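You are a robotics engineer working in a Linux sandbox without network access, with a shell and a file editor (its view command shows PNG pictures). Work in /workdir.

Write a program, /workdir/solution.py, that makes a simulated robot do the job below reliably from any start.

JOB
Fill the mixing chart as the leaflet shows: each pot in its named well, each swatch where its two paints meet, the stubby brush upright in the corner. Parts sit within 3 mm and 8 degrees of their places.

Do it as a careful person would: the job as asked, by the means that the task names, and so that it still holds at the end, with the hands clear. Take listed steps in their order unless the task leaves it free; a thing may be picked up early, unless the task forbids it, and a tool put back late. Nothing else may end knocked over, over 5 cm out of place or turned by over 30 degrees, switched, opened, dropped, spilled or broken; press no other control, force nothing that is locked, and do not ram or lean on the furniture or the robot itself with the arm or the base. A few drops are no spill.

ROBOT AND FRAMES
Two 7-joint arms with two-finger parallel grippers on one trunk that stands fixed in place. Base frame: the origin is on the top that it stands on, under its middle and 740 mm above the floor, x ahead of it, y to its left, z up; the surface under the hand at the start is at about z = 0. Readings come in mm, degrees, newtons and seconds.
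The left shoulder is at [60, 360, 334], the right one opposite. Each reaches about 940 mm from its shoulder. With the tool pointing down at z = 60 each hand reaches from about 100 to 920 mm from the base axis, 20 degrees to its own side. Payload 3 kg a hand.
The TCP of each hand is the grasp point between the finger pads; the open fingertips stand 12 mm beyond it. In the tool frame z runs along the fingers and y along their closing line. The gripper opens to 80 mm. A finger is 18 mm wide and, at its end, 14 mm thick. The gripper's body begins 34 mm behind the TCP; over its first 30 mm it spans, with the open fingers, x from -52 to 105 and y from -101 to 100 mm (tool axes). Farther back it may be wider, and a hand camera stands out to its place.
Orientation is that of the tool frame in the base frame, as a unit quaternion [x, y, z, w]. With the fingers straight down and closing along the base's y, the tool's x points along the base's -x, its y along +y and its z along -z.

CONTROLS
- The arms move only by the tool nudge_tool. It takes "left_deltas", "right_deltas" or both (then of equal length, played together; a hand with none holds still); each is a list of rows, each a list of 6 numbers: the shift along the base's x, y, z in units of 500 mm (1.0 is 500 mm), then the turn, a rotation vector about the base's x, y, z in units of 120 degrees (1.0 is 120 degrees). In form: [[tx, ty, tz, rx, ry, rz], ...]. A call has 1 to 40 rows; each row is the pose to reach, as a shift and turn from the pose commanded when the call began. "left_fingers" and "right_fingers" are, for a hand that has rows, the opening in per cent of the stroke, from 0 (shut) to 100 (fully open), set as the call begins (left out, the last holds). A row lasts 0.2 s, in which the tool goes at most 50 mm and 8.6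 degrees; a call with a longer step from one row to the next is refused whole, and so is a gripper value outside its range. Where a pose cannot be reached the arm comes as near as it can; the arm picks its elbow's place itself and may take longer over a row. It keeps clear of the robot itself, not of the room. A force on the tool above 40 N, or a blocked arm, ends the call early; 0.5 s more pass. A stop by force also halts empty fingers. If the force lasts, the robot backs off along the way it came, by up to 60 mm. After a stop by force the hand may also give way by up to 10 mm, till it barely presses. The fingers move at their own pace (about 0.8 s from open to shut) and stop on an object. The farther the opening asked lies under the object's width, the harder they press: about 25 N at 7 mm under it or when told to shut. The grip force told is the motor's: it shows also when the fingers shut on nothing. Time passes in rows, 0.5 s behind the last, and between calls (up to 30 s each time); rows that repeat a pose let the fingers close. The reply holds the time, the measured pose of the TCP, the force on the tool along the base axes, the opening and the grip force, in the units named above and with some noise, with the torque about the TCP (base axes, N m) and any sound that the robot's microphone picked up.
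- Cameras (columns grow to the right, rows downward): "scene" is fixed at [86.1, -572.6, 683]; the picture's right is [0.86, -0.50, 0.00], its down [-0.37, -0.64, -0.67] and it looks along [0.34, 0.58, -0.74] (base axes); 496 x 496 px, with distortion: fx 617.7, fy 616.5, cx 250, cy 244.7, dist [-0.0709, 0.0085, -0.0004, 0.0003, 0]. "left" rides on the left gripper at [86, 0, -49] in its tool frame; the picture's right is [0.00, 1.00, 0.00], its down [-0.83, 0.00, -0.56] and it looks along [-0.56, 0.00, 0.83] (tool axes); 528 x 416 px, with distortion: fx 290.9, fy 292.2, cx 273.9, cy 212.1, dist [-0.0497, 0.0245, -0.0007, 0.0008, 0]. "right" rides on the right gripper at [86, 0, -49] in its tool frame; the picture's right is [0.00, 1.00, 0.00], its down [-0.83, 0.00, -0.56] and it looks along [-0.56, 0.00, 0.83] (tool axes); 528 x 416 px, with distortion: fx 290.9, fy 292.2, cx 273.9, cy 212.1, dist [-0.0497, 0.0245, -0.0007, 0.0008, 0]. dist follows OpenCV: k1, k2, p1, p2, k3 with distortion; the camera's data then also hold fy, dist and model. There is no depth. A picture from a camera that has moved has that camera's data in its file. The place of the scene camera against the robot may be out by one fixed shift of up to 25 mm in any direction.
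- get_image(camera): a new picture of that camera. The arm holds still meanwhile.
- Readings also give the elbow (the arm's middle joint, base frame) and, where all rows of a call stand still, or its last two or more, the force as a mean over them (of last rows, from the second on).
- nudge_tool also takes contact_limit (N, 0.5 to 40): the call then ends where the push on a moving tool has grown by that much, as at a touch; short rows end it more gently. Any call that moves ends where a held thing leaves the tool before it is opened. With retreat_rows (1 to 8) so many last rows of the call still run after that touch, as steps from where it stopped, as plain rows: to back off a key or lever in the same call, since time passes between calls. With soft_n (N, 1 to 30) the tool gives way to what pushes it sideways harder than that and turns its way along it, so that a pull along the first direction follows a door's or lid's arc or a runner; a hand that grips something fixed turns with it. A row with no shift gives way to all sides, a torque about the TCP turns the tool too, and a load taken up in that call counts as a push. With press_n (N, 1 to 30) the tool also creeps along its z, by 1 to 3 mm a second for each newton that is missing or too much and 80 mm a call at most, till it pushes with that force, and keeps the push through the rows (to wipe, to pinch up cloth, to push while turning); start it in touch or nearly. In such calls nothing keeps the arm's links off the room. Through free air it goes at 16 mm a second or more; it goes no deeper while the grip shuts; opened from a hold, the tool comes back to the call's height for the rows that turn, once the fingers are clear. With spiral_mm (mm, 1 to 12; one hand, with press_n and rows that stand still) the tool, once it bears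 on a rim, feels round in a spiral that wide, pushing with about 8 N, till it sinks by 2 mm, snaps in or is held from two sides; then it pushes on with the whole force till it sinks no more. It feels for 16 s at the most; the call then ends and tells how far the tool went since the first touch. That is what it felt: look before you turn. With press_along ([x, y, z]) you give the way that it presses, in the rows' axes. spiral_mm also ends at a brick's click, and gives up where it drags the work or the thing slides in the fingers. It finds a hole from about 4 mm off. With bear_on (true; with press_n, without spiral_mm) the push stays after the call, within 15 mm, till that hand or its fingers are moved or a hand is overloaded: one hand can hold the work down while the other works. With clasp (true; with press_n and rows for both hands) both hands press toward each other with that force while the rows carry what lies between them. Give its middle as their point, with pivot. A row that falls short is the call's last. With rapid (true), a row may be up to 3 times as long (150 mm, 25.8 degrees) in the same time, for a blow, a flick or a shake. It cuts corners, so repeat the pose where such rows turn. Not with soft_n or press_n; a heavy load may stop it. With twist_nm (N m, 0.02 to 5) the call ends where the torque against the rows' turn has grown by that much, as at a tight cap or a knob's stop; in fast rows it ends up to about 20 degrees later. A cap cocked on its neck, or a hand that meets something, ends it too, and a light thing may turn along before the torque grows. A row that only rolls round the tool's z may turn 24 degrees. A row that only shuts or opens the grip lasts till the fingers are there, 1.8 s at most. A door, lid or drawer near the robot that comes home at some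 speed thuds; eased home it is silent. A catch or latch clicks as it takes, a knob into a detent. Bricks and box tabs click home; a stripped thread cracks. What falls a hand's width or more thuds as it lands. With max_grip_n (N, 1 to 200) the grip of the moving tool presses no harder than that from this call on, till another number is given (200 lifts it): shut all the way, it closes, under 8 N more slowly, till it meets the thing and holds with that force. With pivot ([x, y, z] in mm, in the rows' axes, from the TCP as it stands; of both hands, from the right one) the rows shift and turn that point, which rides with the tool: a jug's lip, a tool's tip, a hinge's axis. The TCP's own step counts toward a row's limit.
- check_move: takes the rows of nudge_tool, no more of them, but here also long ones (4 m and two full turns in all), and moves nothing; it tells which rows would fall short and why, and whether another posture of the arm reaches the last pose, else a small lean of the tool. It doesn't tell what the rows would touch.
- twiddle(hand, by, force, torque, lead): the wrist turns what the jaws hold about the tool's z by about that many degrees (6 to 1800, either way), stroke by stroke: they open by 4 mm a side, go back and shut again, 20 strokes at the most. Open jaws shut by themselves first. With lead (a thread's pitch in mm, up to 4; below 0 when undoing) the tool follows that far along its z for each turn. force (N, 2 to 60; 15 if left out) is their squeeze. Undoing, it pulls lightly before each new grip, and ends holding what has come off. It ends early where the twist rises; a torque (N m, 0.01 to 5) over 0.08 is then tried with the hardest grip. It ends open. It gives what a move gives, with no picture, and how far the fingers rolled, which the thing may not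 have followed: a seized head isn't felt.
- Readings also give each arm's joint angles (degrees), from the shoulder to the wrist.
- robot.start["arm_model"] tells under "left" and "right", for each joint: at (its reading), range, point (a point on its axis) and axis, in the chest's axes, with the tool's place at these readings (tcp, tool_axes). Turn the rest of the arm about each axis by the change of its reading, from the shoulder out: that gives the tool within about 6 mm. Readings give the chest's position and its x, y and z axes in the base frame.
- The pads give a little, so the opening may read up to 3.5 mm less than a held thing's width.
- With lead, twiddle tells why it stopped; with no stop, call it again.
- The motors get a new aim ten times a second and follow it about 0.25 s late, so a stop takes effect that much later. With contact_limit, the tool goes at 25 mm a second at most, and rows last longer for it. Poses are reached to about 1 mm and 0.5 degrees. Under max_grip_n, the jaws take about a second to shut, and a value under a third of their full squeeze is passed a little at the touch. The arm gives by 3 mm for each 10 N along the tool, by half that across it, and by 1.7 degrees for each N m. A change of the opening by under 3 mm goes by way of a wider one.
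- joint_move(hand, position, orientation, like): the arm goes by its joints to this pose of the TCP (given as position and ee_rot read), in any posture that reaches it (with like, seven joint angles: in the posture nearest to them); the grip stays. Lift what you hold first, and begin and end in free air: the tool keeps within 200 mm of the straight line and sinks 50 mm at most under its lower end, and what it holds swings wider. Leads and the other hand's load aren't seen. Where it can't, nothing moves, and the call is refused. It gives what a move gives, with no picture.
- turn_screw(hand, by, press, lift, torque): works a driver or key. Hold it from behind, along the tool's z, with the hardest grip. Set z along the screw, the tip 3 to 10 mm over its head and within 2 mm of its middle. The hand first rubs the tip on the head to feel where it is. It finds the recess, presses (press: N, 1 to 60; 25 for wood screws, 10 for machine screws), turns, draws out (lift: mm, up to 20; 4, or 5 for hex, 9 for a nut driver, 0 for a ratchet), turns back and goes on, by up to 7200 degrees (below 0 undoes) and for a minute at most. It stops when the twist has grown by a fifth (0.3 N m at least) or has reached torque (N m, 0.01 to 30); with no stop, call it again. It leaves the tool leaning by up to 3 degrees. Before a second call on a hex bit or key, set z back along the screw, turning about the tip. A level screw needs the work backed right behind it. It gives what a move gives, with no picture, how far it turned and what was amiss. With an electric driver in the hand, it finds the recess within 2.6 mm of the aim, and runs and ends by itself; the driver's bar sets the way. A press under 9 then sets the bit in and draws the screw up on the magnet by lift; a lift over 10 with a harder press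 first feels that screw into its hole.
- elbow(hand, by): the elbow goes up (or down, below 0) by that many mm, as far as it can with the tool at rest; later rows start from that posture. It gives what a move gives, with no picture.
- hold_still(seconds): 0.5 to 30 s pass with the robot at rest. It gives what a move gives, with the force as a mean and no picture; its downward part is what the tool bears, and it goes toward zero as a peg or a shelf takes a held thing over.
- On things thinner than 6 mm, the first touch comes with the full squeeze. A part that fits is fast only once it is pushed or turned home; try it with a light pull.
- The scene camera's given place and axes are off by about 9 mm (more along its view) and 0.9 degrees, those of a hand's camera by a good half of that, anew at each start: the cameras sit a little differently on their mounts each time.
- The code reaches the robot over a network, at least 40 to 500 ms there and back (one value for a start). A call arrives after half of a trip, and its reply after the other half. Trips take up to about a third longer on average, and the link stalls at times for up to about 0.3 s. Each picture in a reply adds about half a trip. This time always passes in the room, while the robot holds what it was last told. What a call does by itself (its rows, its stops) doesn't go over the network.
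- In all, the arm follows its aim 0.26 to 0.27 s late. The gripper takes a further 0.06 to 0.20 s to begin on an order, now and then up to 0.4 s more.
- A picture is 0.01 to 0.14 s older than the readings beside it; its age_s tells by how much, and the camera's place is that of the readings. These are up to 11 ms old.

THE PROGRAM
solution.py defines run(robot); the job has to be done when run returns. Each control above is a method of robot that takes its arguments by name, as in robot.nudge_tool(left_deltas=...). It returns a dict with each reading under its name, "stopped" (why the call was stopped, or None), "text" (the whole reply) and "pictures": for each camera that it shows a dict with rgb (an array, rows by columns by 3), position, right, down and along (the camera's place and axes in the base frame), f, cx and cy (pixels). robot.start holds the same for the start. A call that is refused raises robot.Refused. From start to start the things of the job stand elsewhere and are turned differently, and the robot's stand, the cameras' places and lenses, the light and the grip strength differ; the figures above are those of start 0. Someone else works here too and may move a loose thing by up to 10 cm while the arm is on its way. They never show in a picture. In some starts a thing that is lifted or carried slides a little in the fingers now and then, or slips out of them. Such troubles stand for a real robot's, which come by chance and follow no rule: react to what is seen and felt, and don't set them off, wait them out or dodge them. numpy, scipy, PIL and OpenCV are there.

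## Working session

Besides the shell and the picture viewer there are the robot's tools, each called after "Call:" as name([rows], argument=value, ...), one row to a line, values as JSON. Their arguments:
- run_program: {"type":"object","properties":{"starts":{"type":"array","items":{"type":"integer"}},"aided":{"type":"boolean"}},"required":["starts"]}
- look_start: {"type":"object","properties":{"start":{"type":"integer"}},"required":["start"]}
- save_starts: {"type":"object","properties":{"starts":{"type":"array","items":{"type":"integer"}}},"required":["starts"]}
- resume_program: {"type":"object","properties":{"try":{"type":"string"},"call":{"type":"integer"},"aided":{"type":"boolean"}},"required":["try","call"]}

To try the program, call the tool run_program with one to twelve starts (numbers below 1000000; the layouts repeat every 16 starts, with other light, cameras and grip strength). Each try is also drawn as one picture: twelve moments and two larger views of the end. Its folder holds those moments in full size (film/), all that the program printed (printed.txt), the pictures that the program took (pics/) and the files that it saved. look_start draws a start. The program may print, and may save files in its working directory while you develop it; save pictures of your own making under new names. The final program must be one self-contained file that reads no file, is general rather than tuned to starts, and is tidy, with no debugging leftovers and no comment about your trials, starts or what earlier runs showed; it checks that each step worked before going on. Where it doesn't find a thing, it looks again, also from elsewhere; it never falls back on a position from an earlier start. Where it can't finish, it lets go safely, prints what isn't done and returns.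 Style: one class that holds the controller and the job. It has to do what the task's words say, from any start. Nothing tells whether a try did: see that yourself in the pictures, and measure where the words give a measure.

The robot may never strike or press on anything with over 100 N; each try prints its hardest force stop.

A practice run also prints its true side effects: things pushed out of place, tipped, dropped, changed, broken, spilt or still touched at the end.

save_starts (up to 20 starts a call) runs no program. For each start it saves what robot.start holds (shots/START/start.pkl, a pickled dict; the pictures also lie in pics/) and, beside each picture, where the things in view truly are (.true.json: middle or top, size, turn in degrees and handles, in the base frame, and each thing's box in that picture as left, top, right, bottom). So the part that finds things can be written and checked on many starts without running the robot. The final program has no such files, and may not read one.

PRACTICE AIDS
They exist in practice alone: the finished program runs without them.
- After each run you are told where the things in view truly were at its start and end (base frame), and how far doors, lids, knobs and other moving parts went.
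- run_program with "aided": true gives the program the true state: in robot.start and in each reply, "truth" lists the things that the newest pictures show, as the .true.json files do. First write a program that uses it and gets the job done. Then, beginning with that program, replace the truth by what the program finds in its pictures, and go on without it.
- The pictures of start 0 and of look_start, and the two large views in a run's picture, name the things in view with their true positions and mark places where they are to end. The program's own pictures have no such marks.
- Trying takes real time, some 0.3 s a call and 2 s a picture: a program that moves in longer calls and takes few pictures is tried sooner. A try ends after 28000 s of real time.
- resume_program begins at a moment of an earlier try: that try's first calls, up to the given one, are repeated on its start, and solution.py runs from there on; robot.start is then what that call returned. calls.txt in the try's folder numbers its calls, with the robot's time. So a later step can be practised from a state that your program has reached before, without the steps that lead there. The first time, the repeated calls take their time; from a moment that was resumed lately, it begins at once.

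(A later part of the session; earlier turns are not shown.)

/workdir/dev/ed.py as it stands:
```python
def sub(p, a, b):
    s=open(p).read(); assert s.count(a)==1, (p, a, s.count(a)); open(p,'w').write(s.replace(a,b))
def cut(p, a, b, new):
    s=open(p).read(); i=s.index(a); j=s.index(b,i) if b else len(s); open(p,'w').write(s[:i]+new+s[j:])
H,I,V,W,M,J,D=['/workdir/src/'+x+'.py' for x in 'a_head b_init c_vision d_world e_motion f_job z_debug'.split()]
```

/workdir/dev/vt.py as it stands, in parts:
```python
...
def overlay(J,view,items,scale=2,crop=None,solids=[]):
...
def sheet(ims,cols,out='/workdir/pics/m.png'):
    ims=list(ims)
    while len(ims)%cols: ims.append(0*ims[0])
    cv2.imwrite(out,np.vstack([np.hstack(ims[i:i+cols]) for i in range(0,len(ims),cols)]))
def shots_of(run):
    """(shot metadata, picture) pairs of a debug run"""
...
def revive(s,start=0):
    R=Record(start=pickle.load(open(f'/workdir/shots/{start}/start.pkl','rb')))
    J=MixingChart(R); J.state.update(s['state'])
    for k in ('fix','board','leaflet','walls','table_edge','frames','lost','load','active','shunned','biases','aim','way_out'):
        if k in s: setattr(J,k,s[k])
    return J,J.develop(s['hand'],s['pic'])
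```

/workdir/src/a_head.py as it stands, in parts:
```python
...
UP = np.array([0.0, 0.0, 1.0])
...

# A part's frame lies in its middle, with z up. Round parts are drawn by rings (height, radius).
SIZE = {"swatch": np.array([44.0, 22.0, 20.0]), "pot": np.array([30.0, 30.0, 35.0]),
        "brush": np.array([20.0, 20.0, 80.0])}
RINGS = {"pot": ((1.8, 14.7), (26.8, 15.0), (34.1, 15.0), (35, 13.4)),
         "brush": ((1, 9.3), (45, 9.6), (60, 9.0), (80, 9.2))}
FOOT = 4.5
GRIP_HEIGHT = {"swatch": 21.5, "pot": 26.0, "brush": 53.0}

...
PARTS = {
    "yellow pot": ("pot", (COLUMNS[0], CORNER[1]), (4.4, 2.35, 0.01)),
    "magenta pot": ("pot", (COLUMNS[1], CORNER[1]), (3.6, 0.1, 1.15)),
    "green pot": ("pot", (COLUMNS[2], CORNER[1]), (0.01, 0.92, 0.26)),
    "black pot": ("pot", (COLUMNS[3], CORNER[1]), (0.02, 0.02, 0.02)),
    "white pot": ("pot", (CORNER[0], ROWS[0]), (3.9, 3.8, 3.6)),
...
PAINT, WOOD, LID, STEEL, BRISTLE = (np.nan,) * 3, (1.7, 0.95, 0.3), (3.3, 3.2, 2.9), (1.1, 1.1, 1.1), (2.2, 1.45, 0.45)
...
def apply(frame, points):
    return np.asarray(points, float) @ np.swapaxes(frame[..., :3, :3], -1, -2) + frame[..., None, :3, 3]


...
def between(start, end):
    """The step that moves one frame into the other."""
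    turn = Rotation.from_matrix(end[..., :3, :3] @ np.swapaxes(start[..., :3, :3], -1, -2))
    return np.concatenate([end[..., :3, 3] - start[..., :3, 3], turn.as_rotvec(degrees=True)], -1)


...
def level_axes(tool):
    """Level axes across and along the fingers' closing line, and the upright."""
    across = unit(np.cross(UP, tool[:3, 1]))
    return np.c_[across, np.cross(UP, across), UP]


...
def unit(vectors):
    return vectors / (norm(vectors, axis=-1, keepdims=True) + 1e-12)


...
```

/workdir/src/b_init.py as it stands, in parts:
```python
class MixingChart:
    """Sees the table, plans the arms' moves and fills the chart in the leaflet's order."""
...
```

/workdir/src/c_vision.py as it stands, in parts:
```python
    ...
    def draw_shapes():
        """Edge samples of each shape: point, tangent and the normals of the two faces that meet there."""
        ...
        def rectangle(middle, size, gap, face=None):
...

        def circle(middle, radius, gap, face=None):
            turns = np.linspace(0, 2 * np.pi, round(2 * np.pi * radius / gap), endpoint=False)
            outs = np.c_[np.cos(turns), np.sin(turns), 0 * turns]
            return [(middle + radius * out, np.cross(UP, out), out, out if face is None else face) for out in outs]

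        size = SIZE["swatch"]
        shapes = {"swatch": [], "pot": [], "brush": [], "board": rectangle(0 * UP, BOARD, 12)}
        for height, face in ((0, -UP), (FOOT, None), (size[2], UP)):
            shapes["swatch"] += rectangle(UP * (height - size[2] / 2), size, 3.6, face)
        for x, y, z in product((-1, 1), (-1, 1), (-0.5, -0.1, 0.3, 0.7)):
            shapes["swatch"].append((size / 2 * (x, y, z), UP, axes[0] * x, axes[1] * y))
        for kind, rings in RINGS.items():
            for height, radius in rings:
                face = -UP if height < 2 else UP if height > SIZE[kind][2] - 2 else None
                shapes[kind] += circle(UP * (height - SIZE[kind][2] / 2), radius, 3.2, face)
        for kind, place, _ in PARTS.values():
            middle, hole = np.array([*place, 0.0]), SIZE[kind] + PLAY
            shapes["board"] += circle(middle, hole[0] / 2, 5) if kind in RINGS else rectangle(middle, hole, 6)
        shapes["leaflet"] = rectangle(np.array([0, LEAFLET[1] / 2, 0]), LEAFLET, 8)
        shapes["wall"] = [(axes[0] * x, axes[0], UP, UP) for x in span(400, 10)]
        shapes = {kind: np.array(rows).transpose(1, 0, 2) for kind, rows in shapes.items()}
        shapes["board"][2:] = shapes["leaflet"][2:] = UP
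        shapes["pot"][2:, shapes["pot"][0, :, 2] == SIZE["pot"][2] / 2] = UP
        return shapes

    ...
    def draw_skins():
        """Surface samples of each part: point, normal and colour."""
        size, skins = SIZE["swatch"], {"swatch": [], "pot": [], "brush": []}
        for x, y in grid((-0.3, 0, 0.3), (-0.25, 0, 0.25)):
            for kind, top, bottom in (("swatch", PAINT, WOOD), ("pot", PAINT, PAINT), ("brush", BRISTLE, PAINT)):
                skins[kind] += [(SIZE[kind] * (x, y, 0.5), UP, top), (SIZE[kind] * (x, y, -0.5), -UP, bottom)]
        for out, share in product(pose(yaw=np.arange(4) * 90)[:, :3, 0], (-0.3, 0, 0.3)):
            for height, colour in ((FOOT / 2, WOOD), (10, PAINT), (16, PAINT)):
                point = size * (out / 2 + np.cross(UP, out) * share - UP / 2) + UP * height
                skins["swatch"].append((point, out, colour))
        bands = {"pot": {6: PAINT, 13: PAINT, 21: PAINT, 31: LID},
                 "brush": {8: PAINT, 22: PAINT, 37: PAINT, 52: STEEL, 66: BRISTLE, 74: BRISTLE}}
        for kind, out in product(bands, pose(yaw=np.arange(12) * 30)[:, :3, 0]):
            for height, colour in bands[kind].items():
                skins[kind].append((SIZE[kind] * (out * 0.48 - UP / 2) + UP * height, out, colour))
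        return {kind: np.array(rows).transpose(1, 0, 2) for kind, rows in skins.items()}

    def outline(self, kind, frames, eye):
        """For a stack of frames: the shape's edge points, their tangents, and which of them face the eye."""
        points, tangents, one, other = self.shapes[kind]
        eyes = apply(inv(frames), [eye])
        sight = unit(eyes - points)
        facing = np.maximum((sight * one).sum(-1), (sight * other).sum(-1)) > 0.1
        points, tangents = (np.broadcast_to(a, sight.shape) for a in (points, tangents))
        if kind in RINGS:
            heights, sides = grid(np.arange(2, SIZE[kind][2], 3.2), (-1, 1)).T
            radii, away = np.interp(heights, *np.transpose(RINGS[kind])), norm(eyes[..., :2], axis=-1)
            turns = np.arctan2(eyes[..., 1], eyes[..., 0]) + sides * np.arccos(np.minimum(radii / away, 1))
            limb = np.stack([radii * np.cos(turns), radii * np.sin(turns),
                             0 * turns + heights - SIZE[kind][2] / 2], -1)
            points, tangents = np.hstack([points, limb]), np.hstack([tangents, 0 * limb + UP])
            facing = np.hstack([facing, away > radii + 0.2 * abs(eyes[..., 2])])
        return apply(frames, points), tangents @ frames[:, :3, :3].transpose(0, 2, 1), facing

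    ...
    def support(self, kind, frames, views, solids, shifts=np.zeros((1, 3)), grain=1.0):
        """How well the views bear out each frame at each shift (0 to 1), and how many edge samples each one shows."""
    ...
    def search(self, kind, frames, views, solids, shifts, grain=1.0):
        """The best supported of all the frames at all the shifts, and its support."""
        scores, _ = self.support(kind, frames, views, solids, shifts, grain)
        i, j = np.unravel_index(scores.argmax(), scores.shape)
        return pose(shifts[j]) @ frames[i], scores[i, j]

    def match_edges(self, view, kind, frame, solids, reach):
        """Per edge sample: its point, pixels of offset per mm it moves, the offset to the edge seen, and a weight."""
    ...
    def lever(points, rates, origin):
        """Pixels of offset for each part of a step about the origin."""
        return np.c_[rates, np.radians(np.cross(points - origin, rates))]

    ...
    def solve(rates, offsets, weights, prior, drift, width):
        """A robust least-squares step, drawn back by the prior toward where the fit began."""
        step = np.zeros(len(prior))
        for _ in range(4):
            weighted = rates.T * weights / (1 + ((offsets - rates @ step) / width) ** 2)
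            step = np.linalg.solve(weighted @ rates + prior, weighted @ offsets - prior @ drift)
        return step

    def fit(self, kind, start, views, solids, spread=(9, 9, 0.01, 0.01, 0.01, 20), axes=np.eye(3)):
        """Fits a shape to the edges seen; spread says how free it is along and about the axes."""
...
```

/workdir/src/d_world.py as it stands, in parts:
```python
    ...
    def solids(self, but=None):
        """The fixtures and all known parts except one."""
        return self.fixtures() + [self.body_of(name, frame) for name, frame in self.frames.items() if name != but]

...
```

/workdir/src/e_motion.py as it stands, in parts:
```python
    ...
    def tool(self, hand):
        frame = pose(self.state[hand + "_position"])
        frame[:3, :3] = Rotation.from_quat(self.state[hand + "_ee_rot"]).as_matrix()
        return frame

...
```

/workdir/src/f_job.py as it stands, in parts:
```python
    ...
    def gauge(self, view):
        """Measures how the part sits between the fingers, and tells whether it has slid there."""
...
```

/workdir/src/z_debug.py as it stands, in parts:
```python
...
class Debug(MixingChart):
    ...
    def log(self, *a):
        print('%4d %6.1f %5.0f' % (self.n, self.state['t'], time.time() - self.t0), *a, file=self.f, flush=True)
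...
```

```bash
cd /workdir; sed 's/  */ /g' runs/013_start2/log.txt | sed 's/; the commanded.*//; s/array//g'| awk '($1>=818 && $1<=925)' | grep -E "GAUGE|peck|INSERT|STOP|look|TROUBLE|PLAN|TRACK" | cut -d' ' -f1,2,5- | cut -c1-170 | head -60; echo; grep -h "GAUGE" runs/013_start*/log.txt | sed 's/  */ /g' | awk '/SLID/' | cut -d' ' -f5- | cut -c1-150 | grep -v leaf
```

```text
 824 look left 145
 824 TRACK brown swatch loose ok [ 0.08 -0.03 -0. 0. 0. -0.66] sup 0.82 col 1.18 3.17
 831 look left 146
 831 GAUGE brown swatch SLID [-1.1 0.4 -0.1 0. -1.7 -0.4] 0.68 [-1.1 0.4 -0.2 0. -1.8 -0.3] 0.68 [-3.7 0.4 -2.4 -0.1 1.3 0. ] 0.79
 834 look left 147
 834 GAUGE brown swatch False [-0.2 0.1 0. -0. -0.1 0.2] 0.79 [-0. 0. 0.1 0. -0.2 0.2] 0.79 [-0. 0. 0.1 0. -0.2 0.2] 0.79
 836 peck [ 0.14 -0.05 5.11] [-0. 0.2 1.5]
 838 peck [-1.26 -0.06 5.01] [-0. 0.1 0.1]
 840 peck [ 0.69 -0.36 5.02] [-0.1 0.1 1.8]
 842 peck [-1.27 1.04 5.01] [-0.4 0.3 -0.3]
 844 peck [-2.57 0.13 4.31] [-0.6 -0.1 0.2]
 846 peck [-1.17 -0.16 4.81] [ 0.1 -0.4 1. ]
 848 peck [0.78 0.54 4.92] [-0.5 -0.4 0.2]
 849 STOP nudge_tool stopped in row 2 (left hand): it sank and bears again, or is held from two sides
 849 INSERT brown swatch left False 7 [ 6.27 -0.58 5.2 ] [269.5 18.9 45.3] y-90 t1
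 853 look left 148
 853 GAUGE brown swatch False [ 0.1 0. 0. -0. 0.1 0.2] 0.74 [ 0.4 -0. 0.2 -0. -0. 0.1] 0.75 [ 0.4 -0. 0.2 -0. -0. 0.1] 0.75
 855 peck [-1.07 0.23 4.82] [ 0.3 -0.6 0.7]
 857 peck [ 0.34 -0.56 4.82] [-0.2 0.3 0.5]
 859 peck [0.13 1.04 4.82] [ 0.6 -0.4 -0.1]
 861 peck [-1.77 0.42 4.82] [ 0.4 -0.6 0.5]
 863 peck [-1.25 -0.74 4.72] [0.1 0.2 0.2]
 865 peck [ 1.54 -0.15 4.92] [-0.29 -0.8 1.3 ]
 867 peck [ 0.64 -0.36 5.02] [ 0.7 -0.59 0.5 ]
 868 INSERT brown swatch left False 7 [0.23 1.06 4.82] [267.9 13.3 44.9] y-91 t1
 872 look left 149
 872 GAUGE brown swatch False [ 0.4 -0. -0.1 -0. -0. 0.2] 0.72 [ 0.1 -0. -0.3 0. 0.1 0.3] 0.71 [ 0.1 -0. -0.3 0. 0.1 0.3] 0.71
 874 peck [-0.31 -0.09 4.55] [0.6 0.01 0.6 ]
 876 peck [-1.52 0.19 4.65] [-0.5 0.39 1.6 ]
 878 peck [0.68 0.52 4.65] [0.09 1. 0.3 ]
 880 peck [ 0.6 -1.08 5.25] [0.39 0.7 0. ]
 882 peck [-1.58 -0.7 4.76] [-0.2 -0.1 -0.2]
 884 peck [-0. 1.22 4.96] [ 0.2 -0.4 0.7]
 886 peck [ 1.62 -0.56 4.76] [ 0.1 -0.3 0.7]
 887 INSERT brown swatch left False 7 [5.67 1.34 4.73] [266.8 18.3 44.9] y-87 t1
 891 look left 150
 891 GAUGE brown swatch False [-0.5 0.2 -0. -0. -0.2 0.2] 0.73 [-0.2 0.1 0.2 -0. -0.5 0. ] 0.76 [-0.2 0.1 0.2 -0. -0.5 0. ] 0.76
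 893 peck [-0.88 0.21 4.46] [-0.49 -0.31 1. ]
 895 peck [ 0.43 -0.58 4.56] [-0.28 -0.9 -0.3 ]
 897 peck [-1.91 -0.54 4.77] [ 0. -0.2 1. ]
 899 peck [0.17 0.09 4.57] [0.48 1.21 1.4 ]
 901 peck [-1.74 0.96 4.47] [-0.2 -0. 0.4]
 903 peck [-1.22 -0.13 4.67] [-0.42 0.99 0.4 ]
 905 peck [1.18 0.49 4.44] [-0.01 0.8 1.6 ]
 906 STOP nudge_tool stopped in row 2 (left hand): it sank and bears again, or is held from two sides
 906 INSERT brown swatch left False 7 [ 2.59 -0.28 4.46] [268.9 15.9 44.6] y-90 t1
 907 TROUBLE the brown swatch could not be left where it should
 910 look left 151
 910 GAUGE brown swatch False [ 0.1 0.1 0. 0. -0.2 0.2] 0.74 [ 0.5 0.1 0.4 -0. -0.6 -0. ] 0.76 [ 0.5 0.1 0.4 -0. -0.6 -0. ] 0.76
 916 look left 152
 916 TRACK brown swatch loose ok [ 0.74 2.31 0. 0. -0. -0.85] sup 0.84 col 1.37 3.27
 916 PLAN brown swatch [ 331. -243. 8.] [-0. -0. 1.] ('left', '[ 331. -243. 19.3] y-90 t-0', 38, 'final', False)
 920 look left 153
 920 TRACK brown swatch loose ok [-0.13 -0.25 0. -0. 0. 0.08] sup 0.83 col 1.41 3.25

GAUGE yellow pot SLID [ 2.3 0.6 0.1 -0.1 -1.3 -0. ] 0.49 [ 1.6 0.4 -0.7 -0.1 -6.5 -0. ] 0.51 [ 0.2 0.7 -1.4 -0. -19.8 -0.1] 0.75
GAUGE pale pink swatch SLID [-1. -0.9 -0.2 0. -1.7 0.2] 0.70 [-3.1 -0.9 -2. -0.1 0.9 0.4] 0.76 [-3.1 -0.9 -2. -0.1 0.9 0.4] 0.76
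GAUGE pale pink swatch SLID [-0.7 -0. -0. -0. -1.5 0.3] 0.70 [-0.4 0. 0.1 -0. -1.7 0.2] 0.71 [ 1.1 -0.1 2.2 -0. 0.1 0.4] 0.74
GAUGE violet swatch SLID [ 0.3 0.7 -0.1 0.1 1.3 0.4] 0.71 [0.6 0.8 0.4 0.1 3.3 0.3] 0.68 [-2.5 -0.4 -2.7 0.1 0.4 0.2] 0.79
GAUGE teal swatch SLID [ 0.5 -0.4 -0. 0.1 -0.1 0. ] 0.20 [-0.7 -0.3 -1.2 0.1 0.6 -0.1] 0.22 [-1.8 -0.4 -7.4 0.1 -1. 0.3] 0.71
GAUGE navy swatch SLID [ 1.4 0.4 -0.4 0.1 -0. 0.8] 0.71 [-0.4 0.6 -1.6 0.1 0.9 -0.2] 0.75 [-0.5 0.6 -1.7 0.1 0.9 -0.2] 0.75
GAUGE orange swatch SLID [-0.7 0.6 -0.1 0. 0.7 0.6] 0.71 [-1.4 0.6 -1.2 -0. -0.2 0.7] 0.81 [-2.7 0.9 -2. 0. 0.2 0.2] 0.82
brush SLID [-0.3 1.3 0. -0.1 0.2 -0. ] 0.50 [ 0.8 1.2 1.6 -0.1 -0. 0. ] 0.52 [-7.2 -0.2 -3.4 0.1 -8. 0.1] 0.58
brush SLID [ 3. -0.6 -0. -0.1 -0.2 -0. ] 0.61 [ 1.5 -0.6 -0.2 -0.1 0.3 0. ] 0.62 [10.9 -0.6 5.4 0.1 7.2 -0. ] 0.67
brown swatch SLID [ 0.5 -0.4 -0. 0. 0. 0.2] 0.14 [-0.1 0.3 -0.5 0.1 0.4 0.5] 0.16 [ -1.9 0.5 -13. -0.1 9.1 0.2] 0.84
teal swatch SLID [ 1.5 -0. -0. 0.1 0.5 0.6] 0.47 [-0.7 0.3 -1.6 0.1 4.5 0.1] 0.65 [-3.6 0.2 -5.3 0. 1.7 0.6] 0.71
maroon swatch SLID [-1.9 -1. 0.2 0.1 -0.7 0.2] 0.74 [ 1.2 0.6 4. -0.1 -2.1 -0.2] 0.84 [-0.5 -0.4 2.3 -0.1 -1.1 -0.2] 0.85
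maroon swatch SLID [ 0.4 -0.9 0.1 0. -0.5 -0.1] 0.71 [ 0.5 -1. 0.5 0. -0.6 -0.1] 0.71 [ 1.7 -0. -9.1 -0. -7.1 -0. ] 0.79
GAUGE navy swatch SLID [ 0.5 -0. -0.2 -0. -1.7 0.1] 0.61 [ 0.2 0. -0.6 0. -1.9 0.1] 0.65 [-2.4 0.3 -2.8 0.1 1.1 0.4] 0.71
GAUGE crimson swatch SLID [-0.3 -0.6 -0. -0. 1. -0. ] 0.75 [-1.5 -0.2 -2.8 0. 0.8 0.1] 0.86 [-2.5 0.1 -4.2 0. -1.5 0.1] 0.82
GAUGE brown swatch SLID [-1.1 0.4 -0.1 0. -1.7 -0.4] 0.68 [-1.1 0.4 -0.2 0. -1.8 -0.3] 0.68 [-3.7 0.4 -2.4 -0.1 1.3 0. ] 0.79
GAUGE maroon swatch SLID [-0.2 0. 0.1 -0. 0.3 -0.2] 0.74 [-0. 0. 1.4 -0. 1.6 -0.4] 0.71 [-4.8 -1.1 -9.1 0. 11.8 -0.3] 0.80
GAUGE maroon swatch SLID [-0.1 0.5 0.1 -0. -0. 0.1] 0.70 [ 0.1 0. 2.6 -0. -0.2 0.1] 0.74 [ 2.5 -0.5 13.6 0. -9. 0.1] 0.81
maroon swatch SLID [-1.3 -0.8 -0. 0. 0.3 0.2] 0.41 [-4.5 -0.1 -4. 0. -0.6 -0.5] 0.71 [-5.4 -0.1 -4.6 0. -0.2 -0.4] 0.74
GAUGE violet swatch SLID [ 0.2 0.6 -0. 0. -0.6 0.2] 0.80 [-0. 0.4 -2.5 0.1 -1.2 -0. ] 0.86 [-0.1 0.4 -2.9 0. -1.3 0. ] 0.86
GAUGE navy swatch SLID [ 0.3 -1.2 -0.1 0. -1.2 -0.1] 0.64 [-0. -1.4 -0.5 0.1 -1.6 0.1] 0.67 [-2.4 -1.4 -2.5 0. 1.1 -0.7] 0.74
GAUGE orange swatch SLID [-0.4 0.4 -0.1 0.1 1.7 0.2] 0.78 [-2.6 -0. -2.4 -0.2 0.6 -0.3] 0.85 [-2.9 -0.1 -2.6 -0.2 0.6 -0.3] 0.85
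GAUGE green pot SLID [-0.8 0.9 -0.1 -0.1 1.1 0. ] 0.60 [-0.9 0.9 -0.1 -0.1 2. 0. ] 0.59 [-2.8 0.7 -1.9 -0.2 -0.1 0. ] 0.65
GAUGE green pot SLID [ 0.3 0.2 0.1 0.1 -0.1 0. ] 0.65 [ 1.8 0.4 1.5 0. 1.6 -0. ] 0.62 [-4.1 -0.2 -4. -0.1 -4.2 -0. ] 0.68
GAUGE green pot SLID [-0.1 -0.4 0.2 -0.1 -0.2 -0. ] 0.65 [ 2.7 -0.2 2.4 0. 2.4 -0. ] 0.69 [ 3.1 -0.3 2.7 0. 2.5 -0. ] 0.69
GAUGE brush SLID [-0.9 0.8 0.2 -0.2 -1.9 -0. ] 0.52 [ 0.5 0.8 2. -0.3 -2.6 -0.1] 0.61 [-3.1 0.5 -0.6 0. -5.4 0. ] 0.64
```

```bash
cd /workdir; cat > /tmp/g1.py <<'E'
exec(open('/workdir/dev/vt.py').read())
ims=[]
for run,idx in (('013_start2',146),('013_start9',75),('013_start0',142-1),('013_start5',None),('013_start9',None),('013_start0',None)):
    S=shots_of(run)
    if idx is None: idx=[i for i,s in enumerate(S) if s['load'] and s['load'].name==('brush' if run!='013_start5' else 'orange swatch')][0]
    while not S[idx]['load']: idx-=1
    J,v=revive(S[idx]); n=J.load.name
    ims.append(overlay(J,v,[(PARTS[n][0],J.frames[n])],scale=2.5 if n!='brush' else 1.6,crop=440)); print(n)
sheet(ims,3)
E
python3 /tmp/g1.py
```

```text
brown swatch
grey swatch
teal swatch
orange swatch
brush
brush
```

View /workdir/pics/m.png

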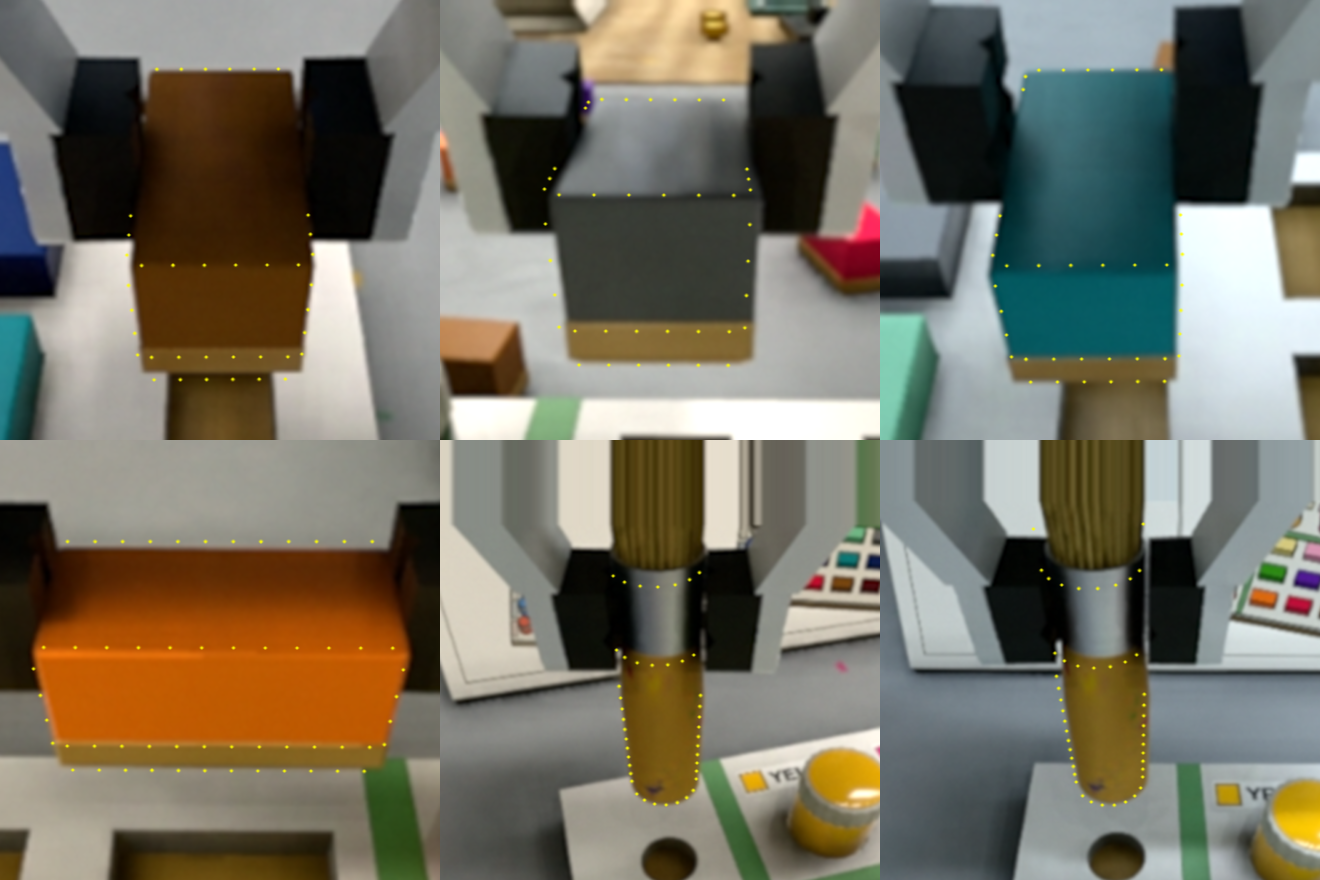

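```bash
cd /workdir; cat > dev/cal_swatch.py <<'E'
exec(open('/workdir/dev/vt.py').read())
cv2.setNumThreads(1)
import re
data=[]
for run in sys.argv[1:]:
    S=shots_of(run); log=open(f'/workdir/runs/{run}/log.txt').read().split('\n')
    at={int(l.split()[-1]):i for i,l in enumerate(log) if '  look ' in l}
    first=set()
    for k,s in enumerate(S):
        nxt=[]
        for l in log[at[k]+1:]:
            if '  look ' in l or '  jm ' in l or '  sl ' in l: break
            nxt.append(l)
        if s['load']:
            if 'swatch' in s['load'].name and not S[k-1]['load'] and abs(s['frames'][s['load'].name][2,2])>.999: data.append(('g',s,s['load'].name,run,k))
        else:
            for l in nxt:
                m=re.search(r'TRACK (.* swatch) (loose|seated)',l)
                if m and s['frames'][m.group(1)][2,2]>.9999 and (m.group(2)=='seated' or abs(s['frames'][m.group(1)][2,3]-10)<.3) and norm(s['frames'][m.group(1)][:3,3]-s['pic']['position'])<190: data.append((m.group(2)[0],s,m.group(1),run,k))
D=[]
for t,s,n,run,k in data:
    J,v=revive(s); D.append([t,J,v,n,J.frames[n],run,k])
print(len(D),[sum(d[0]==t for d in D) for t in 'gls'])
axes=np.eye(3)
def build(p):
    rows=[];J_=[]
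    def rect(g,gap,face):
        size=p[g*3:g*3+2]; z=p[g*3+2]
        for i,side in product((0,1),(-1,1)):
            count=round((44,22)[1-i]/gap)
            for share in (np.arange(count)+.5)/count-.5:
                rows.append((UP*(z-10)+axes[i]*side*size[i]/2+axes[1-i]*share*size[1-i],axes[1-i],axes[i]*side,axes[i]*side if face is None else face))
                j=np.zeros((3,11)); j[i,g*3+i]=side/2; j[2,g*3+2]=1; J_.append(j)
    rect(0,3.6,-UP); rect(1,3.6,None); rect(2,3.6,UP)
    for x,y,z in product((-1,1),(-1,1),(-0.3,0.0,0.3,0.6)):
        rows.append((np.array([p[9]/2*x,p[10]/2*y,10*z]),UP,axes[0]*x,axes[1]*y)); j=np.zeros((3,11)); j[0,9]=x/2; j[1,10]=y/2; J_.append(j)
    return np.array(rows).transpose(1,0,2),np.array(J_)
p0=np.array([44,22,0,44,22,4.5,44,22,20,44,22.]); p=p0.copy()
for it in range(6):
    shape,JP=build(p); Hh=np.eye(11)/2**2; b=-(p-p0)/2**2; dx=[]; sup=[]; res={}
    for t,J,v,n,F0,run,k in D:
        J.shapes['swatch']=shape; sol=[] if t=='g' else J.solids(n)
        A=level_axes(J.tool(v.hand)); spread=(.7,1.5,.2,.5,1,1) if t=='g' else (9,9,.2,.1,.1,20)
        F,su=J.fit('swatch',F0,[v],sol,spread,A)
        if su<.6: continue
        sup.append(su)
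        pts,rates,off,w=J.match_edges(v,'swatch',F,sol,.8)
        idx=norm(apply(inv(F),pts)[:,None]-shape[0],axis=-1).argmin(1)
        Jm=np.einsum('ni,ij,njk->nk',rates,F[:3,:3],JP[idx]); Jp=J.lever(pts,rates,F[:3,3])@np.kron(np.eye(2),A)
        w=w/(1+(off/.6)**2)*.3; P=np.diag(np.power(spread,-2.)); dr=between(F0,F)@np.kron(np.eye(2),A)
        App=(Jp.T*w)@Jp+P; Amp=(Jm.T*w)@Jp; bp=(Jp.T*w)@off-P@dr
        Hh+=(Jm.T*w)@Jm-Amp@np.linalg.solve(App,Amp.T); b+=(Jm.T*w)@off-Amp@np.linalg.solve(App,bp)
        if t=='g':
            Ff,sf=J.fit('swatch',F0,[v],[],(2,1.5,2,.5,4,1),A); Fc,sc=J.fit('swatch',F0,[v],[],(2,1.5,.3,.5,1,1),A)
            dx.append(np.r_[(between(F0,Fc)@np.kron(np.eye(2),A))[[0,1,4]],(between(F0,Ff)@np.kron(np.eye(2),A))[[0,2,4]],sf-sc])
    p=p+np.linalg.solve(Hh,b); dx=np.array(dx)
    print(it,p.round(2),'sup %.3f'%np.mean(sup),len(sup),'\n   ',np.median(dx,0),1.48*np.median(abs(dx-np.median(dx,0)),0))
print(np.sqrt(np.diag(inv(Hh))))
E
OMP_NUM_THREADS=1 python3 dev/cal_swatch.py 013_start0 013_start2 013_start5 013_start9
```

```text
244 [72, 118, 54]
0 [43.04 21.58  0.29 43.36 21.82  4.99 43.68 21.8  20.22 43.74 21.88] sup 0.759 236 
    [-0.84  0.29 -0.25 -1.36 -0.82 -0.05  0.02] [0.77 0.53 0.81 1.22 0.81 0.63 0.03]
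1 [42.66 21.29  0.25 43.13 21.81  5.06 43.58 21.76 20.1  43.75 21.86] sup 0.775 237 
    [-0.23  0.27 -0.33 -0.54 -0.62 -0.13  0.01] [0.64 0.56 0.77 1.12 0.76 0.52 0.02]
2 [42.64 21.21  0.29 43.23 21.98  5.22 43.55 21.75 19.98 43.74 21.88] sup 0.785 236 
    [-0.1   0.27 -0.28 -0.13 -0.38 -0.16  0.  ] [0.75 0.58 0.49 1.12 0.7  0.49 0.01]
3 [42.77 21.18  0.36 43.44 22.16  5.38 43.55 21.75 19.88 43.75 21.89] sup 0.788 236 
    [-0.07  0.28 -0.18 -0.01 -0.21 -0.12  0.  ] [0.69 0.55 0.5  0.92 0.68 0.56 0.01]
4 [42.88 21.19  0.42 43.57 22.3   5.47 43.57 21.76 19.81 43.78 21.89] sup 0.790 236 
    [-0.03  0.29 -0.1   0.02 -0.11 -0.17  0.  ] [0.64 0.54 0.37 0.9  0.62 0.48 0.01]
5 [42.91 21.1   0.45 43.67 22.41  5.54 43.58 21.76 19.79 43.78 21.89] sup 0.791 236 
    [-0.05  0.29 -0.11  0.08 -0.06 -0.13  0.  ] [0.62 0.51 0.34 0.87 0.71 0.51 0.01]
[0.22 0.22 0.15 0.2  0.2  0.13 0.06 0.03 0.06 0.14 0.05]
```

```bash
cd /workdir; cat > dev/cal_ring.py <<'E'
exec(open('/workdir/dev/vt.py').read())
cv2.setNumThreads(1)
import re
kind=sys.argv[1]; D=[]
for run in sys.argv[3:]:
    S=shots_of(run); log=open(f'/workdir/runs/{run}/log.txt').read().split('\n')
    at={int(l.split()[-1]):i for i,l in enumerate(log) if '  look ' in l}
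    for k,s in enumerate(S):
        for n,F in s['frames'].items():
            if PARTS[n][0]!=kind or F[2,2]<.9995: continue
            held=s['load'] and s['load'].name==n
            if held and S[k-1]['load']: continue
            d=norm(F[:3,3]-s['pic']['position'])
            if not held and (d>(260 if kind=='brush' else 140) or min(abs(F[2,3]-SIZE[kind][2]/2-h) for h in (0,14))>.7): continue
            J,v=revive(s)
            if held or J.support(kind,F[None],[v],J.solids(n))[1]>50: D.append(['g' if held else 'l',J,v,n,F,run,k])
print(len(D),sum(d[0]=='g' for d in D))
p0=np.array(eval(sys.argv[2]),float); p=p0.copy(); N=p.size; Hz=SIZE[kind][2]/2
for it in range(6):
    RINGS[kind]=tuple(map(tuple,p)); shape=MixingChart.draw_shapes()[kind]
    Hh=np.eye(N)/2**2; b=-(p-p0).ravel()/2**2; dx=[]; sup=[]
    for t,J,v,n,F0,run,k in D:
        J.shapes[kind]=shape; sol=[] if t=='g' else J.solids(n)
        A=level_axes(J.tool(v.hand)); spread=(.7,1.5,.2,.5,1,1) if t=='g' else (9,9,.2,.1,.1,20)
        F,su=J.fit(kind,F0,[v],sol,spread,A)
        if su<.45: continue
        sup.append(su)
        pts,rates,off,w=J.match_edges(v,kind,F,sol,1)
        L=apply(inv(F),pts); z=L[:,2]+Hz; rad=unit(L*(1,1,0)); rl=rates@F[:3,:3]
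        Jm=np.zeros((len(L),len(p),2))
        for i in range(len(p)):
            Jm[:,i,0]=(abs(z-p[i,0])<1e-4)*rl[:,2]; Jm[:,i,1]=np.interp(z,p[:,0],np.eye(len(p))[i])*(rl*rad).sum(1)
        Jm=Jm.reshape(len(L),-1); Jp=J.lever(pts,rates,F[:3,3])@np.kron(np.eye(2),A)
        w=w/(1+(off/.6)**2)*.3; P=np.diag(np.power(spread,-2.)); dr=between(F0,F)@np.kron(np.eye(2),A)
        App=(Jp.T*w)@Jp+P; Amp=(Jm.T*w)@Jp; bp=(Jp.T*w)@off-P@dr
        Hh+=(Jm.T*w)@Jm-Amp@np.linalg.solve(App,Amp.T); b+=(Jm.T*w)@off-Amp@np.linalg.solve(App,bp)
        if t=='g':
            Ff,sf=J.fit(kind,F0,[v],[],(2,1.5,2,.5,4,1),A); Fc,sc=J.fit(kind,F0,[v],[],(2,1.5,.3,.5,1,1),A)
            dx.append(np.r_[(between(F0,Fc)@np.kron(np.eye(2),A))[[0,1,4]],(between(F0,Ff)@np.kron(np.eye(2),A))[[0,2,4]],sf-sc])
    p=p+np.linalg.solve(Hh,b).reshape(-1,2); dx=np.array(dx)
    if it in (0,4,5): print(it,p.round(2).tolist(),'sup %.3f'%np.mean(sup),len(sup),'\n   ',np.median(dx,0),1.48*np.median(abs(dx-np.median(dx,0)),0))
print(np.sqrt(np.diag(inv(Hh))))
ims=[]
for t,J,v,n,F0,run,k in [d for d in D if d[0]=='g'][:4]+[d for d in D if d[0]=='l'][::max(1,len(D)//8)][:8]:
    F,su=J.fit(kind,F0,[v],[] if t=='g' else J.solids(n)); ims.append(overlay(J,v,[(kind,F)],scale=norm(F[:3,3]-v.frame[:3,3])/75*(1 if kind=='brush' else 1.6),crop=300))
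sheet(ims,4)
E
R="013_start0 013_start2 013_start5 013_start9"
OMP_NUM_THREADS=1 python3 dev/cal_ring.py pot "((1.8, 14.7), (26.8, 15.0), (34.1, 15.0), (35, 13.4))" $R; OMP_NUM_THREADS=1 python3 dev/cal_ring.py brush "((1, 9.3), (47, 10), (63, 10), (80, 9.2))" $R
```

```text
115 27
0 [[1.78, 14.64], [26.71, 15.06], [34.06, 15.03], [34.77, 13.39]] sup 0.814 114 
    [-0.18  0.02  0.46 -0.31 -0.14  0.55  0.  ] [0.38 0.72 0.53 0.43 0.4  0.72 0.  ]
4 [[1.76, 14.59], [26.65, 15.15], [34.09, 15.06], [34.51, 13.4]] sup 0.815 114 
    [-0.19  0.01 -0.02 -0.08  0.1  -0.15 -0.  ] [0.38 0.68 0.42 0.51 0.45 0.56 0.01]
5 [[1.76, 14.59], [26.64, 15.15], [34.09, 15.06], [34.5, 13.4]] sup 0.814 114 
    [-0.18 -0.02 -0.07 -0.08  0.1  -0.23  0.  ] [0.38 0.65 0.39 0.59 0.49 0.52 0.01]
[0.17 0.05 0.11 0.04 0.09 0.02 0.09 0.02]
35 5
0 [[1.06, 9.97], [46.7, 9.68], [62.72, 9.76], [79.79, 9.13]] sup 0.585 33 
    [ 1.82 -0.25 -0.62  0.87  0.88 -0.42 -0.02] [1.2  0.99 0.05 0.96 0.29 0.57 0.03]
4 [[2.03, 10.52], [46.21, 9.01], [61.92, 8.73], [79.89, 9.07]] sup 0.722 35 
    [ 1.42  0.46 -0.13  1.36  0.36 -0.12  0.01] [0.82 0.71 0.09 0.38 0.62 0.35 0.02]
5 [[2.1, 10.57], [46.15, 8.97], [61.87, 8.67], [79.88, 9.06]] sup 0.731 35 
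    [ 1.28  0.43 -0.17  0.8   0.31 -0.54  0.01] [1.01 0.67 0.05 1.14 1.16 0.56 0.01]
[0.48 0.09 0.28 0.07 0.23 0.07 0.22 0.05]
```

View /workdir/pics/m.png

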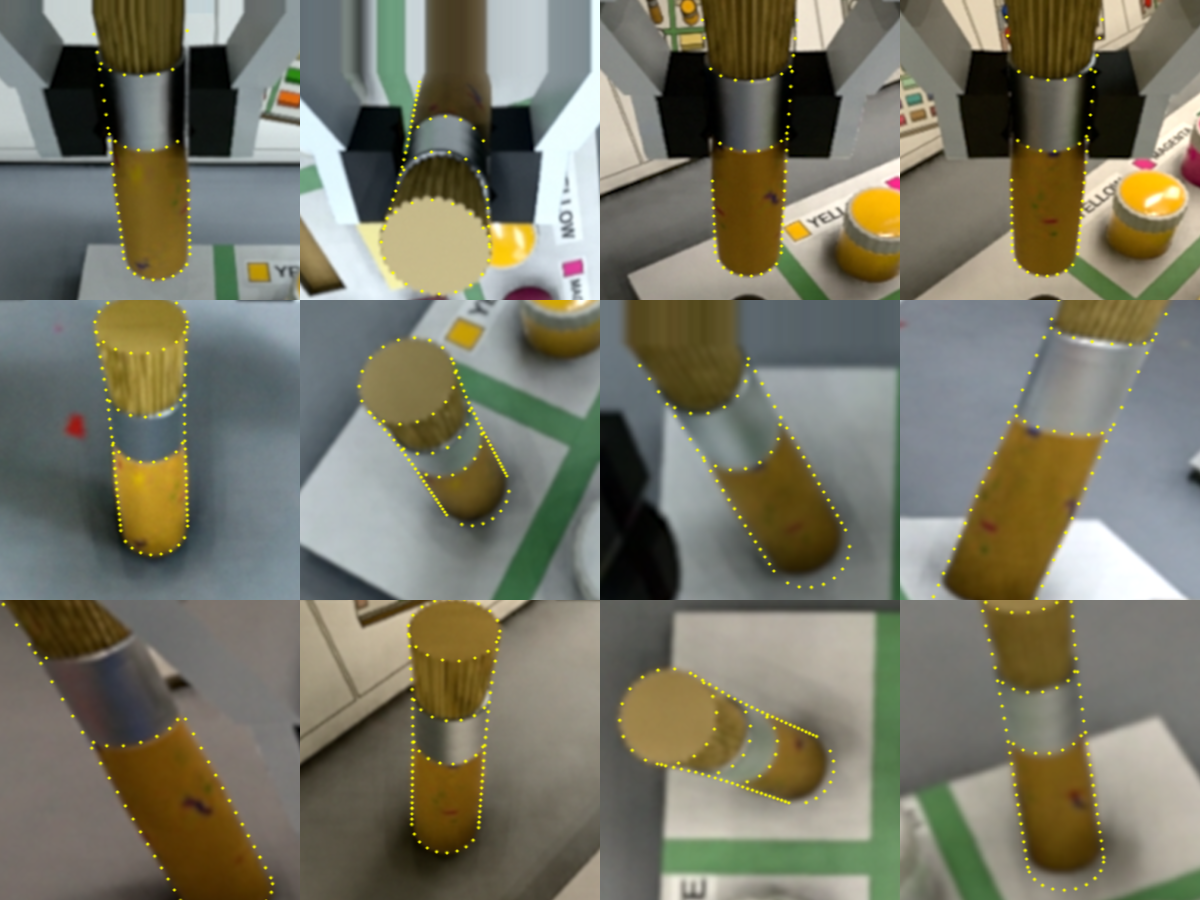

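```bash
cd /workdir; cp -r src dev/src_v2; python3 - <<'E'
exec(open('/workdir/dev/ed.py').read())
cut(H,'# A part\'s frame lies in its middle','GRIP_HEIGHT','''# A part's frame lies in its middle, with z up. A swatch is drawn by rectangles (height, what they lack of its size),
# a round part by rings (height, radius, whether an edge shows there).
SIZE = {"swatch": np.array([44.0, 22.0, 20.0]), "pot": np.array([30.0, 30.0, 35.0]),
        "brush": np.array([20.0, 20.0, 80.0])}
RECTANGLES = ((0.4, 1.0), (5.4, 0.15), (19.8, 0.3))
RINGS = {"pot": ((1.8, 14.6, 1), (26.6, 15.1, 1), (34.1, 15.05, 1), (34.6, 13.4, 1)),
         "brush": ((1.5, 9.8, 1), (32, 10.1, 0), (46.2, 9.0, 1), (62, 8.7, 1), (80, 9.1, 1))}
''')
cut(V,'        for height, face in ((0, -UP)','        for kind, place, _ in PARTS.values():\n            middle','''        for (height, lack), face in zip(RECTANGLES, (-UP, None, UP)):
            shapes["swatch"] += rectangle(UP * (height - size[2] / 2), size - lack, 3.6, face)
        for x, y, z in product((-1, 1), (-1, 1), (-0.3, 0, 0.3, 0.6)):
            shapes["swatch"].append(((size - 0.15) / 2 * (x, y, z), UP, axes[0] * x, axes[1] * y))
        for kind, rings in RINGS.items():
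            for height, radius, sharp in rings:
                face = -UP if height < 3 else UP if height > SIZE[kind][2] - 2 else None
                shapes[kind] += circle(UP * (height - SIZE[kind][2] / 2), radius, 3.2, face) * sharp
''')
sub(V,'''shapes["pot"][0, :, 2] == SIZE["pot"][2] / 2] = UP''','''shapes["pot"][0, :, 2] == shapes["pot"][0, :, 2].max()] = UP''')
sub(V,'''            radii, away = np.interp(heights, *np.transpose(RINGS[kind])), norm(eyes[..., :2], axis=-1)''','''            radii, away = np.interp(heights, *np.transpose(RINGS[kind])[:2]), norm(eyes[..., :2], axis=-1)''')
sub(V,'((FOOT / 2, WOOD), (10, PAINT), (16, PAINT))','((2.7, WOOD), (10, PAINT), (16, PAINT))')
sub(V,'37: PAINT, 52: STEEL, 66: BRISTLE','37: PAINT, 54: STEEL, 67: BRISTLE')
sub('/workdir/dev/cal_ring.py','RINGS[kind]=tuple(map(tuple,p))','RINGS[kind]=tuple((*a,int(abs(a[0]-32)>1 or kind=="pot")) for a in p)')
E
R="013_start0 013_start2 013_start5 013_start9"
OMP_NUM_THREADS=1 python3 dev/cal_ring.py brush "((1.5, 9.8), (32,10.1), (46.2, 9), (62, 8.7), (80, 9.1))" $R
```

```text
35 5
0 [[1.24, 10.0], [32.0, 9.96], [45.9, 8.77], [61.89, 8.67], [79.94, 9.07]] sup 0.722 35 
    [ 1.51  0.46 -0.51  0.79 -0.56 -1.17  0.  ] [0.68 0.7  0.07 1.37 0.23 0.22 0.01]
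4 [[1.23, 10.09], [32.0, 9.9], [45.77, 8.62], [61.83, 8.64], [79.96, 9.06]] sup 0.745 35 
    [ 1.19  0.4  -0.2   0.39 -0.14 -0.64  0.01] [0.74 0.68 0.06 1.2  0.92 0.23 0.01]
5 [[1.25, 10.09], [32.0, 9.9], [45.77, 8.62], [61.83, 8.64], [79.96, 9.05]] sup 0.745 35 
    [ 1.17  0.4  -0.19  0.43 -0.14 -0.63  0.01] [0.77 0.68 0.08 1.22 0.87 0.21 0.01]
[0.49 0.1  2.   0.07 0.28 0.08 0.22 0.07 0.22 0.05]
```

```bash
cd /workdir; python3 - <<'E'
exec(open('/workdir/dev/ed.py').read())
sub(H,'((1.5, 9.8, 1), (32, 10.1, 0), (46.2, 9.0, 1), (62, 8.7, 1), (80, 9.1, 1))','((1.3, 10.0, 1), (32, 9.9, 0), (45.8, 8.6, 1), (61.8, 8.65, 1), (80, 9.05, 1))')
E
cat > dev/t_gauge.py <<'E'
exec(open('/workdir/dev/vt.py').read())
cv2.setNumThreads(1)
ims=[]; st=[]
for run in sys.argv[1:]:
    S=shots_of(run)
    for k,s in enumerate(S):
        if not s['load'] or S[k-1]['load']: continue
        J,v=revive(s); n=J.load.name; kind=PARTS[n][0]; old=J.frames[n]; A=np.kron(np.eye(2),level_axes(J.tool(v.hand)))
        fits=[]; f0=J.fit
        def fit(*a,**k_): r=f0(*a,**k_); fits.append(r); return r
        J.fit=fit
        try: r=J.gauge(v)
        except RuntimeError: r='ERR'
        best=max(fits[1:],key=lambda f:f[1]); d=between(fits[0][0],best[0])
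        if r or (best[1]>fits[0][1]+.02 and norm(d*np.repeat([1,.7],3))>1.5) or fits[0][1]<.6:
            print(len(ims),run[-2:],k,n[:9],r,*['%s %.2f'%((between(old,f)@A).round(1)[[0,1,2,4]],s_) for f,s_ in (fits[0],best)])
            ims.append(np.hstack([overlay(J,v,[(kind,F)],scale=1.3 if kind!='brush' else .9,crop=210) for F in (fits[0][0],best[0])]))
        else: st.append(fits[0][1])
print(len(st),np.percentile(st,[5,50,95])); sheet(ims[:18],3)
E
OMP_NUM_THREADS=1 python3 dev/t_gauge.py 013_start0 013_start2 013_start5 013_start9
```

```text
0 t0 30 yellow po False [ 0.5  0.7  0.2 -0.2] 0.84 [0.7 0.8 2.5 0.4] 0.88
1 t0 33 yellow po True [ 1.6  0.6 -0.1 -0.6] 0.46 [  0.6   0.8  -0.7 -20.7] 0.77
2 t0 40 green pot False [-1.5  0.4  0.1 -0. ] 0.84 [-5.9  0.2 -0.3 17.5] 0.86
3 t0 49 blue pot False [-0.3  0.7 -0.4 -0.9] 0.58 [-2.   0.6 -1.4 -1.8] 0.65
4 t0 140 teal swat True [ 1.3 -0.4 -0.1 -0.1] 0.20 [-0.7 -0.4 -6.9  0.2] 0.77
5 t0 290 leaf gree True [-0.4  0.  -0.   0.3] 0.57 [ 2.8  0.8  3.1 -0.3] 0.82
6 t0 295 leaf gree True [-0.2  0.4 -0.   0.1] 0.30 [ -5.6  -0.5 -13.6 -35.1] 0.70
7 t0 301 leaf gree True [-0.   0.5  0.1 -1. ] 0.67 [ 0.7  0.9 -1.4 -6.5] 0.81
8 t0 356 brown swa True [-1.5  0.1  0.   0. ] 0.28 [ -0.8   0.5 -12.    9.2] 0.85
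9 t0 363 teal swat True [-1.7  0.1  0.1  0. ] 0.44 [-0.8  0.4 -3.4  0.8] 0.78
10 t0 382 brown swa True [-0.4  0.4  0.2  2. ] 0.71 [ 2.3  0.9  2.2 -0.3] 0.81
11 t0 394 maroon sw True [-0.9 -0.8  0.  -0.3] 0.51 [ 1.2  0.7  4.3 -1.9] 0.83
12 t2 140 crimson s True [-1.1  0.3  0.1  0.2] 0.70 [ 1.2 -0.1  2.3 -0.5] 0.83
13 t2 143 crimson s True [-0.4 -0.6  0.1 -0.6] 0.64 [ 1.7 -0.1  2.4 -0.4] 0.78
14 t2 154 brown swa False [-0.8  0.1  0.3 -0. ] 0.80 [0.3 0.3 1.4 0.3] 0.82
15 t2 157 maroon sw True [-0.6 -0.  -0.1 -0.4] 0.77 [-4.4 -0.  -6.9 12.1] 0.82
16 t2 162 maroon sw True [-0.5 -0.7 -0.   0.6] 0.46 [-3.3 -0.1 -3.2 -0.6] 0.76
17 t2 166 brush False [ 1.5 -0.4 -0.1 -0.4] 0.64 [ 0.2 -0.4 -1.3 -1.4] 0.66
18 t5 64 violet sw True [-1.1  0.2 -0.   0.3] 0.66 [ 1.2  0.7  2.7 -0.5] 0.82
19 t9 23 yellow po True [-0.4 -0.3  0.   0. ] 0.66 [-2.3  0.7  0.3 12. ] 0.83
20 t9 38 green pot True [-0.7  0.9 -0.   0.4] 0.62 [-4.2  0.7 -3.4 -3.3] 0.69
21 t9 44 black pot False [-0.3  1.  -0.1  0.6] 0.68 [-4.8  0.7 -4.2 -3.8] 0.71
22 t9 106 brush False [-0.6  0.5  0.  -0.6] 0.61 [-6.5 -0.2 -4.3 -5.4] 0.63
84 [0.73 0.8  0.89]
```

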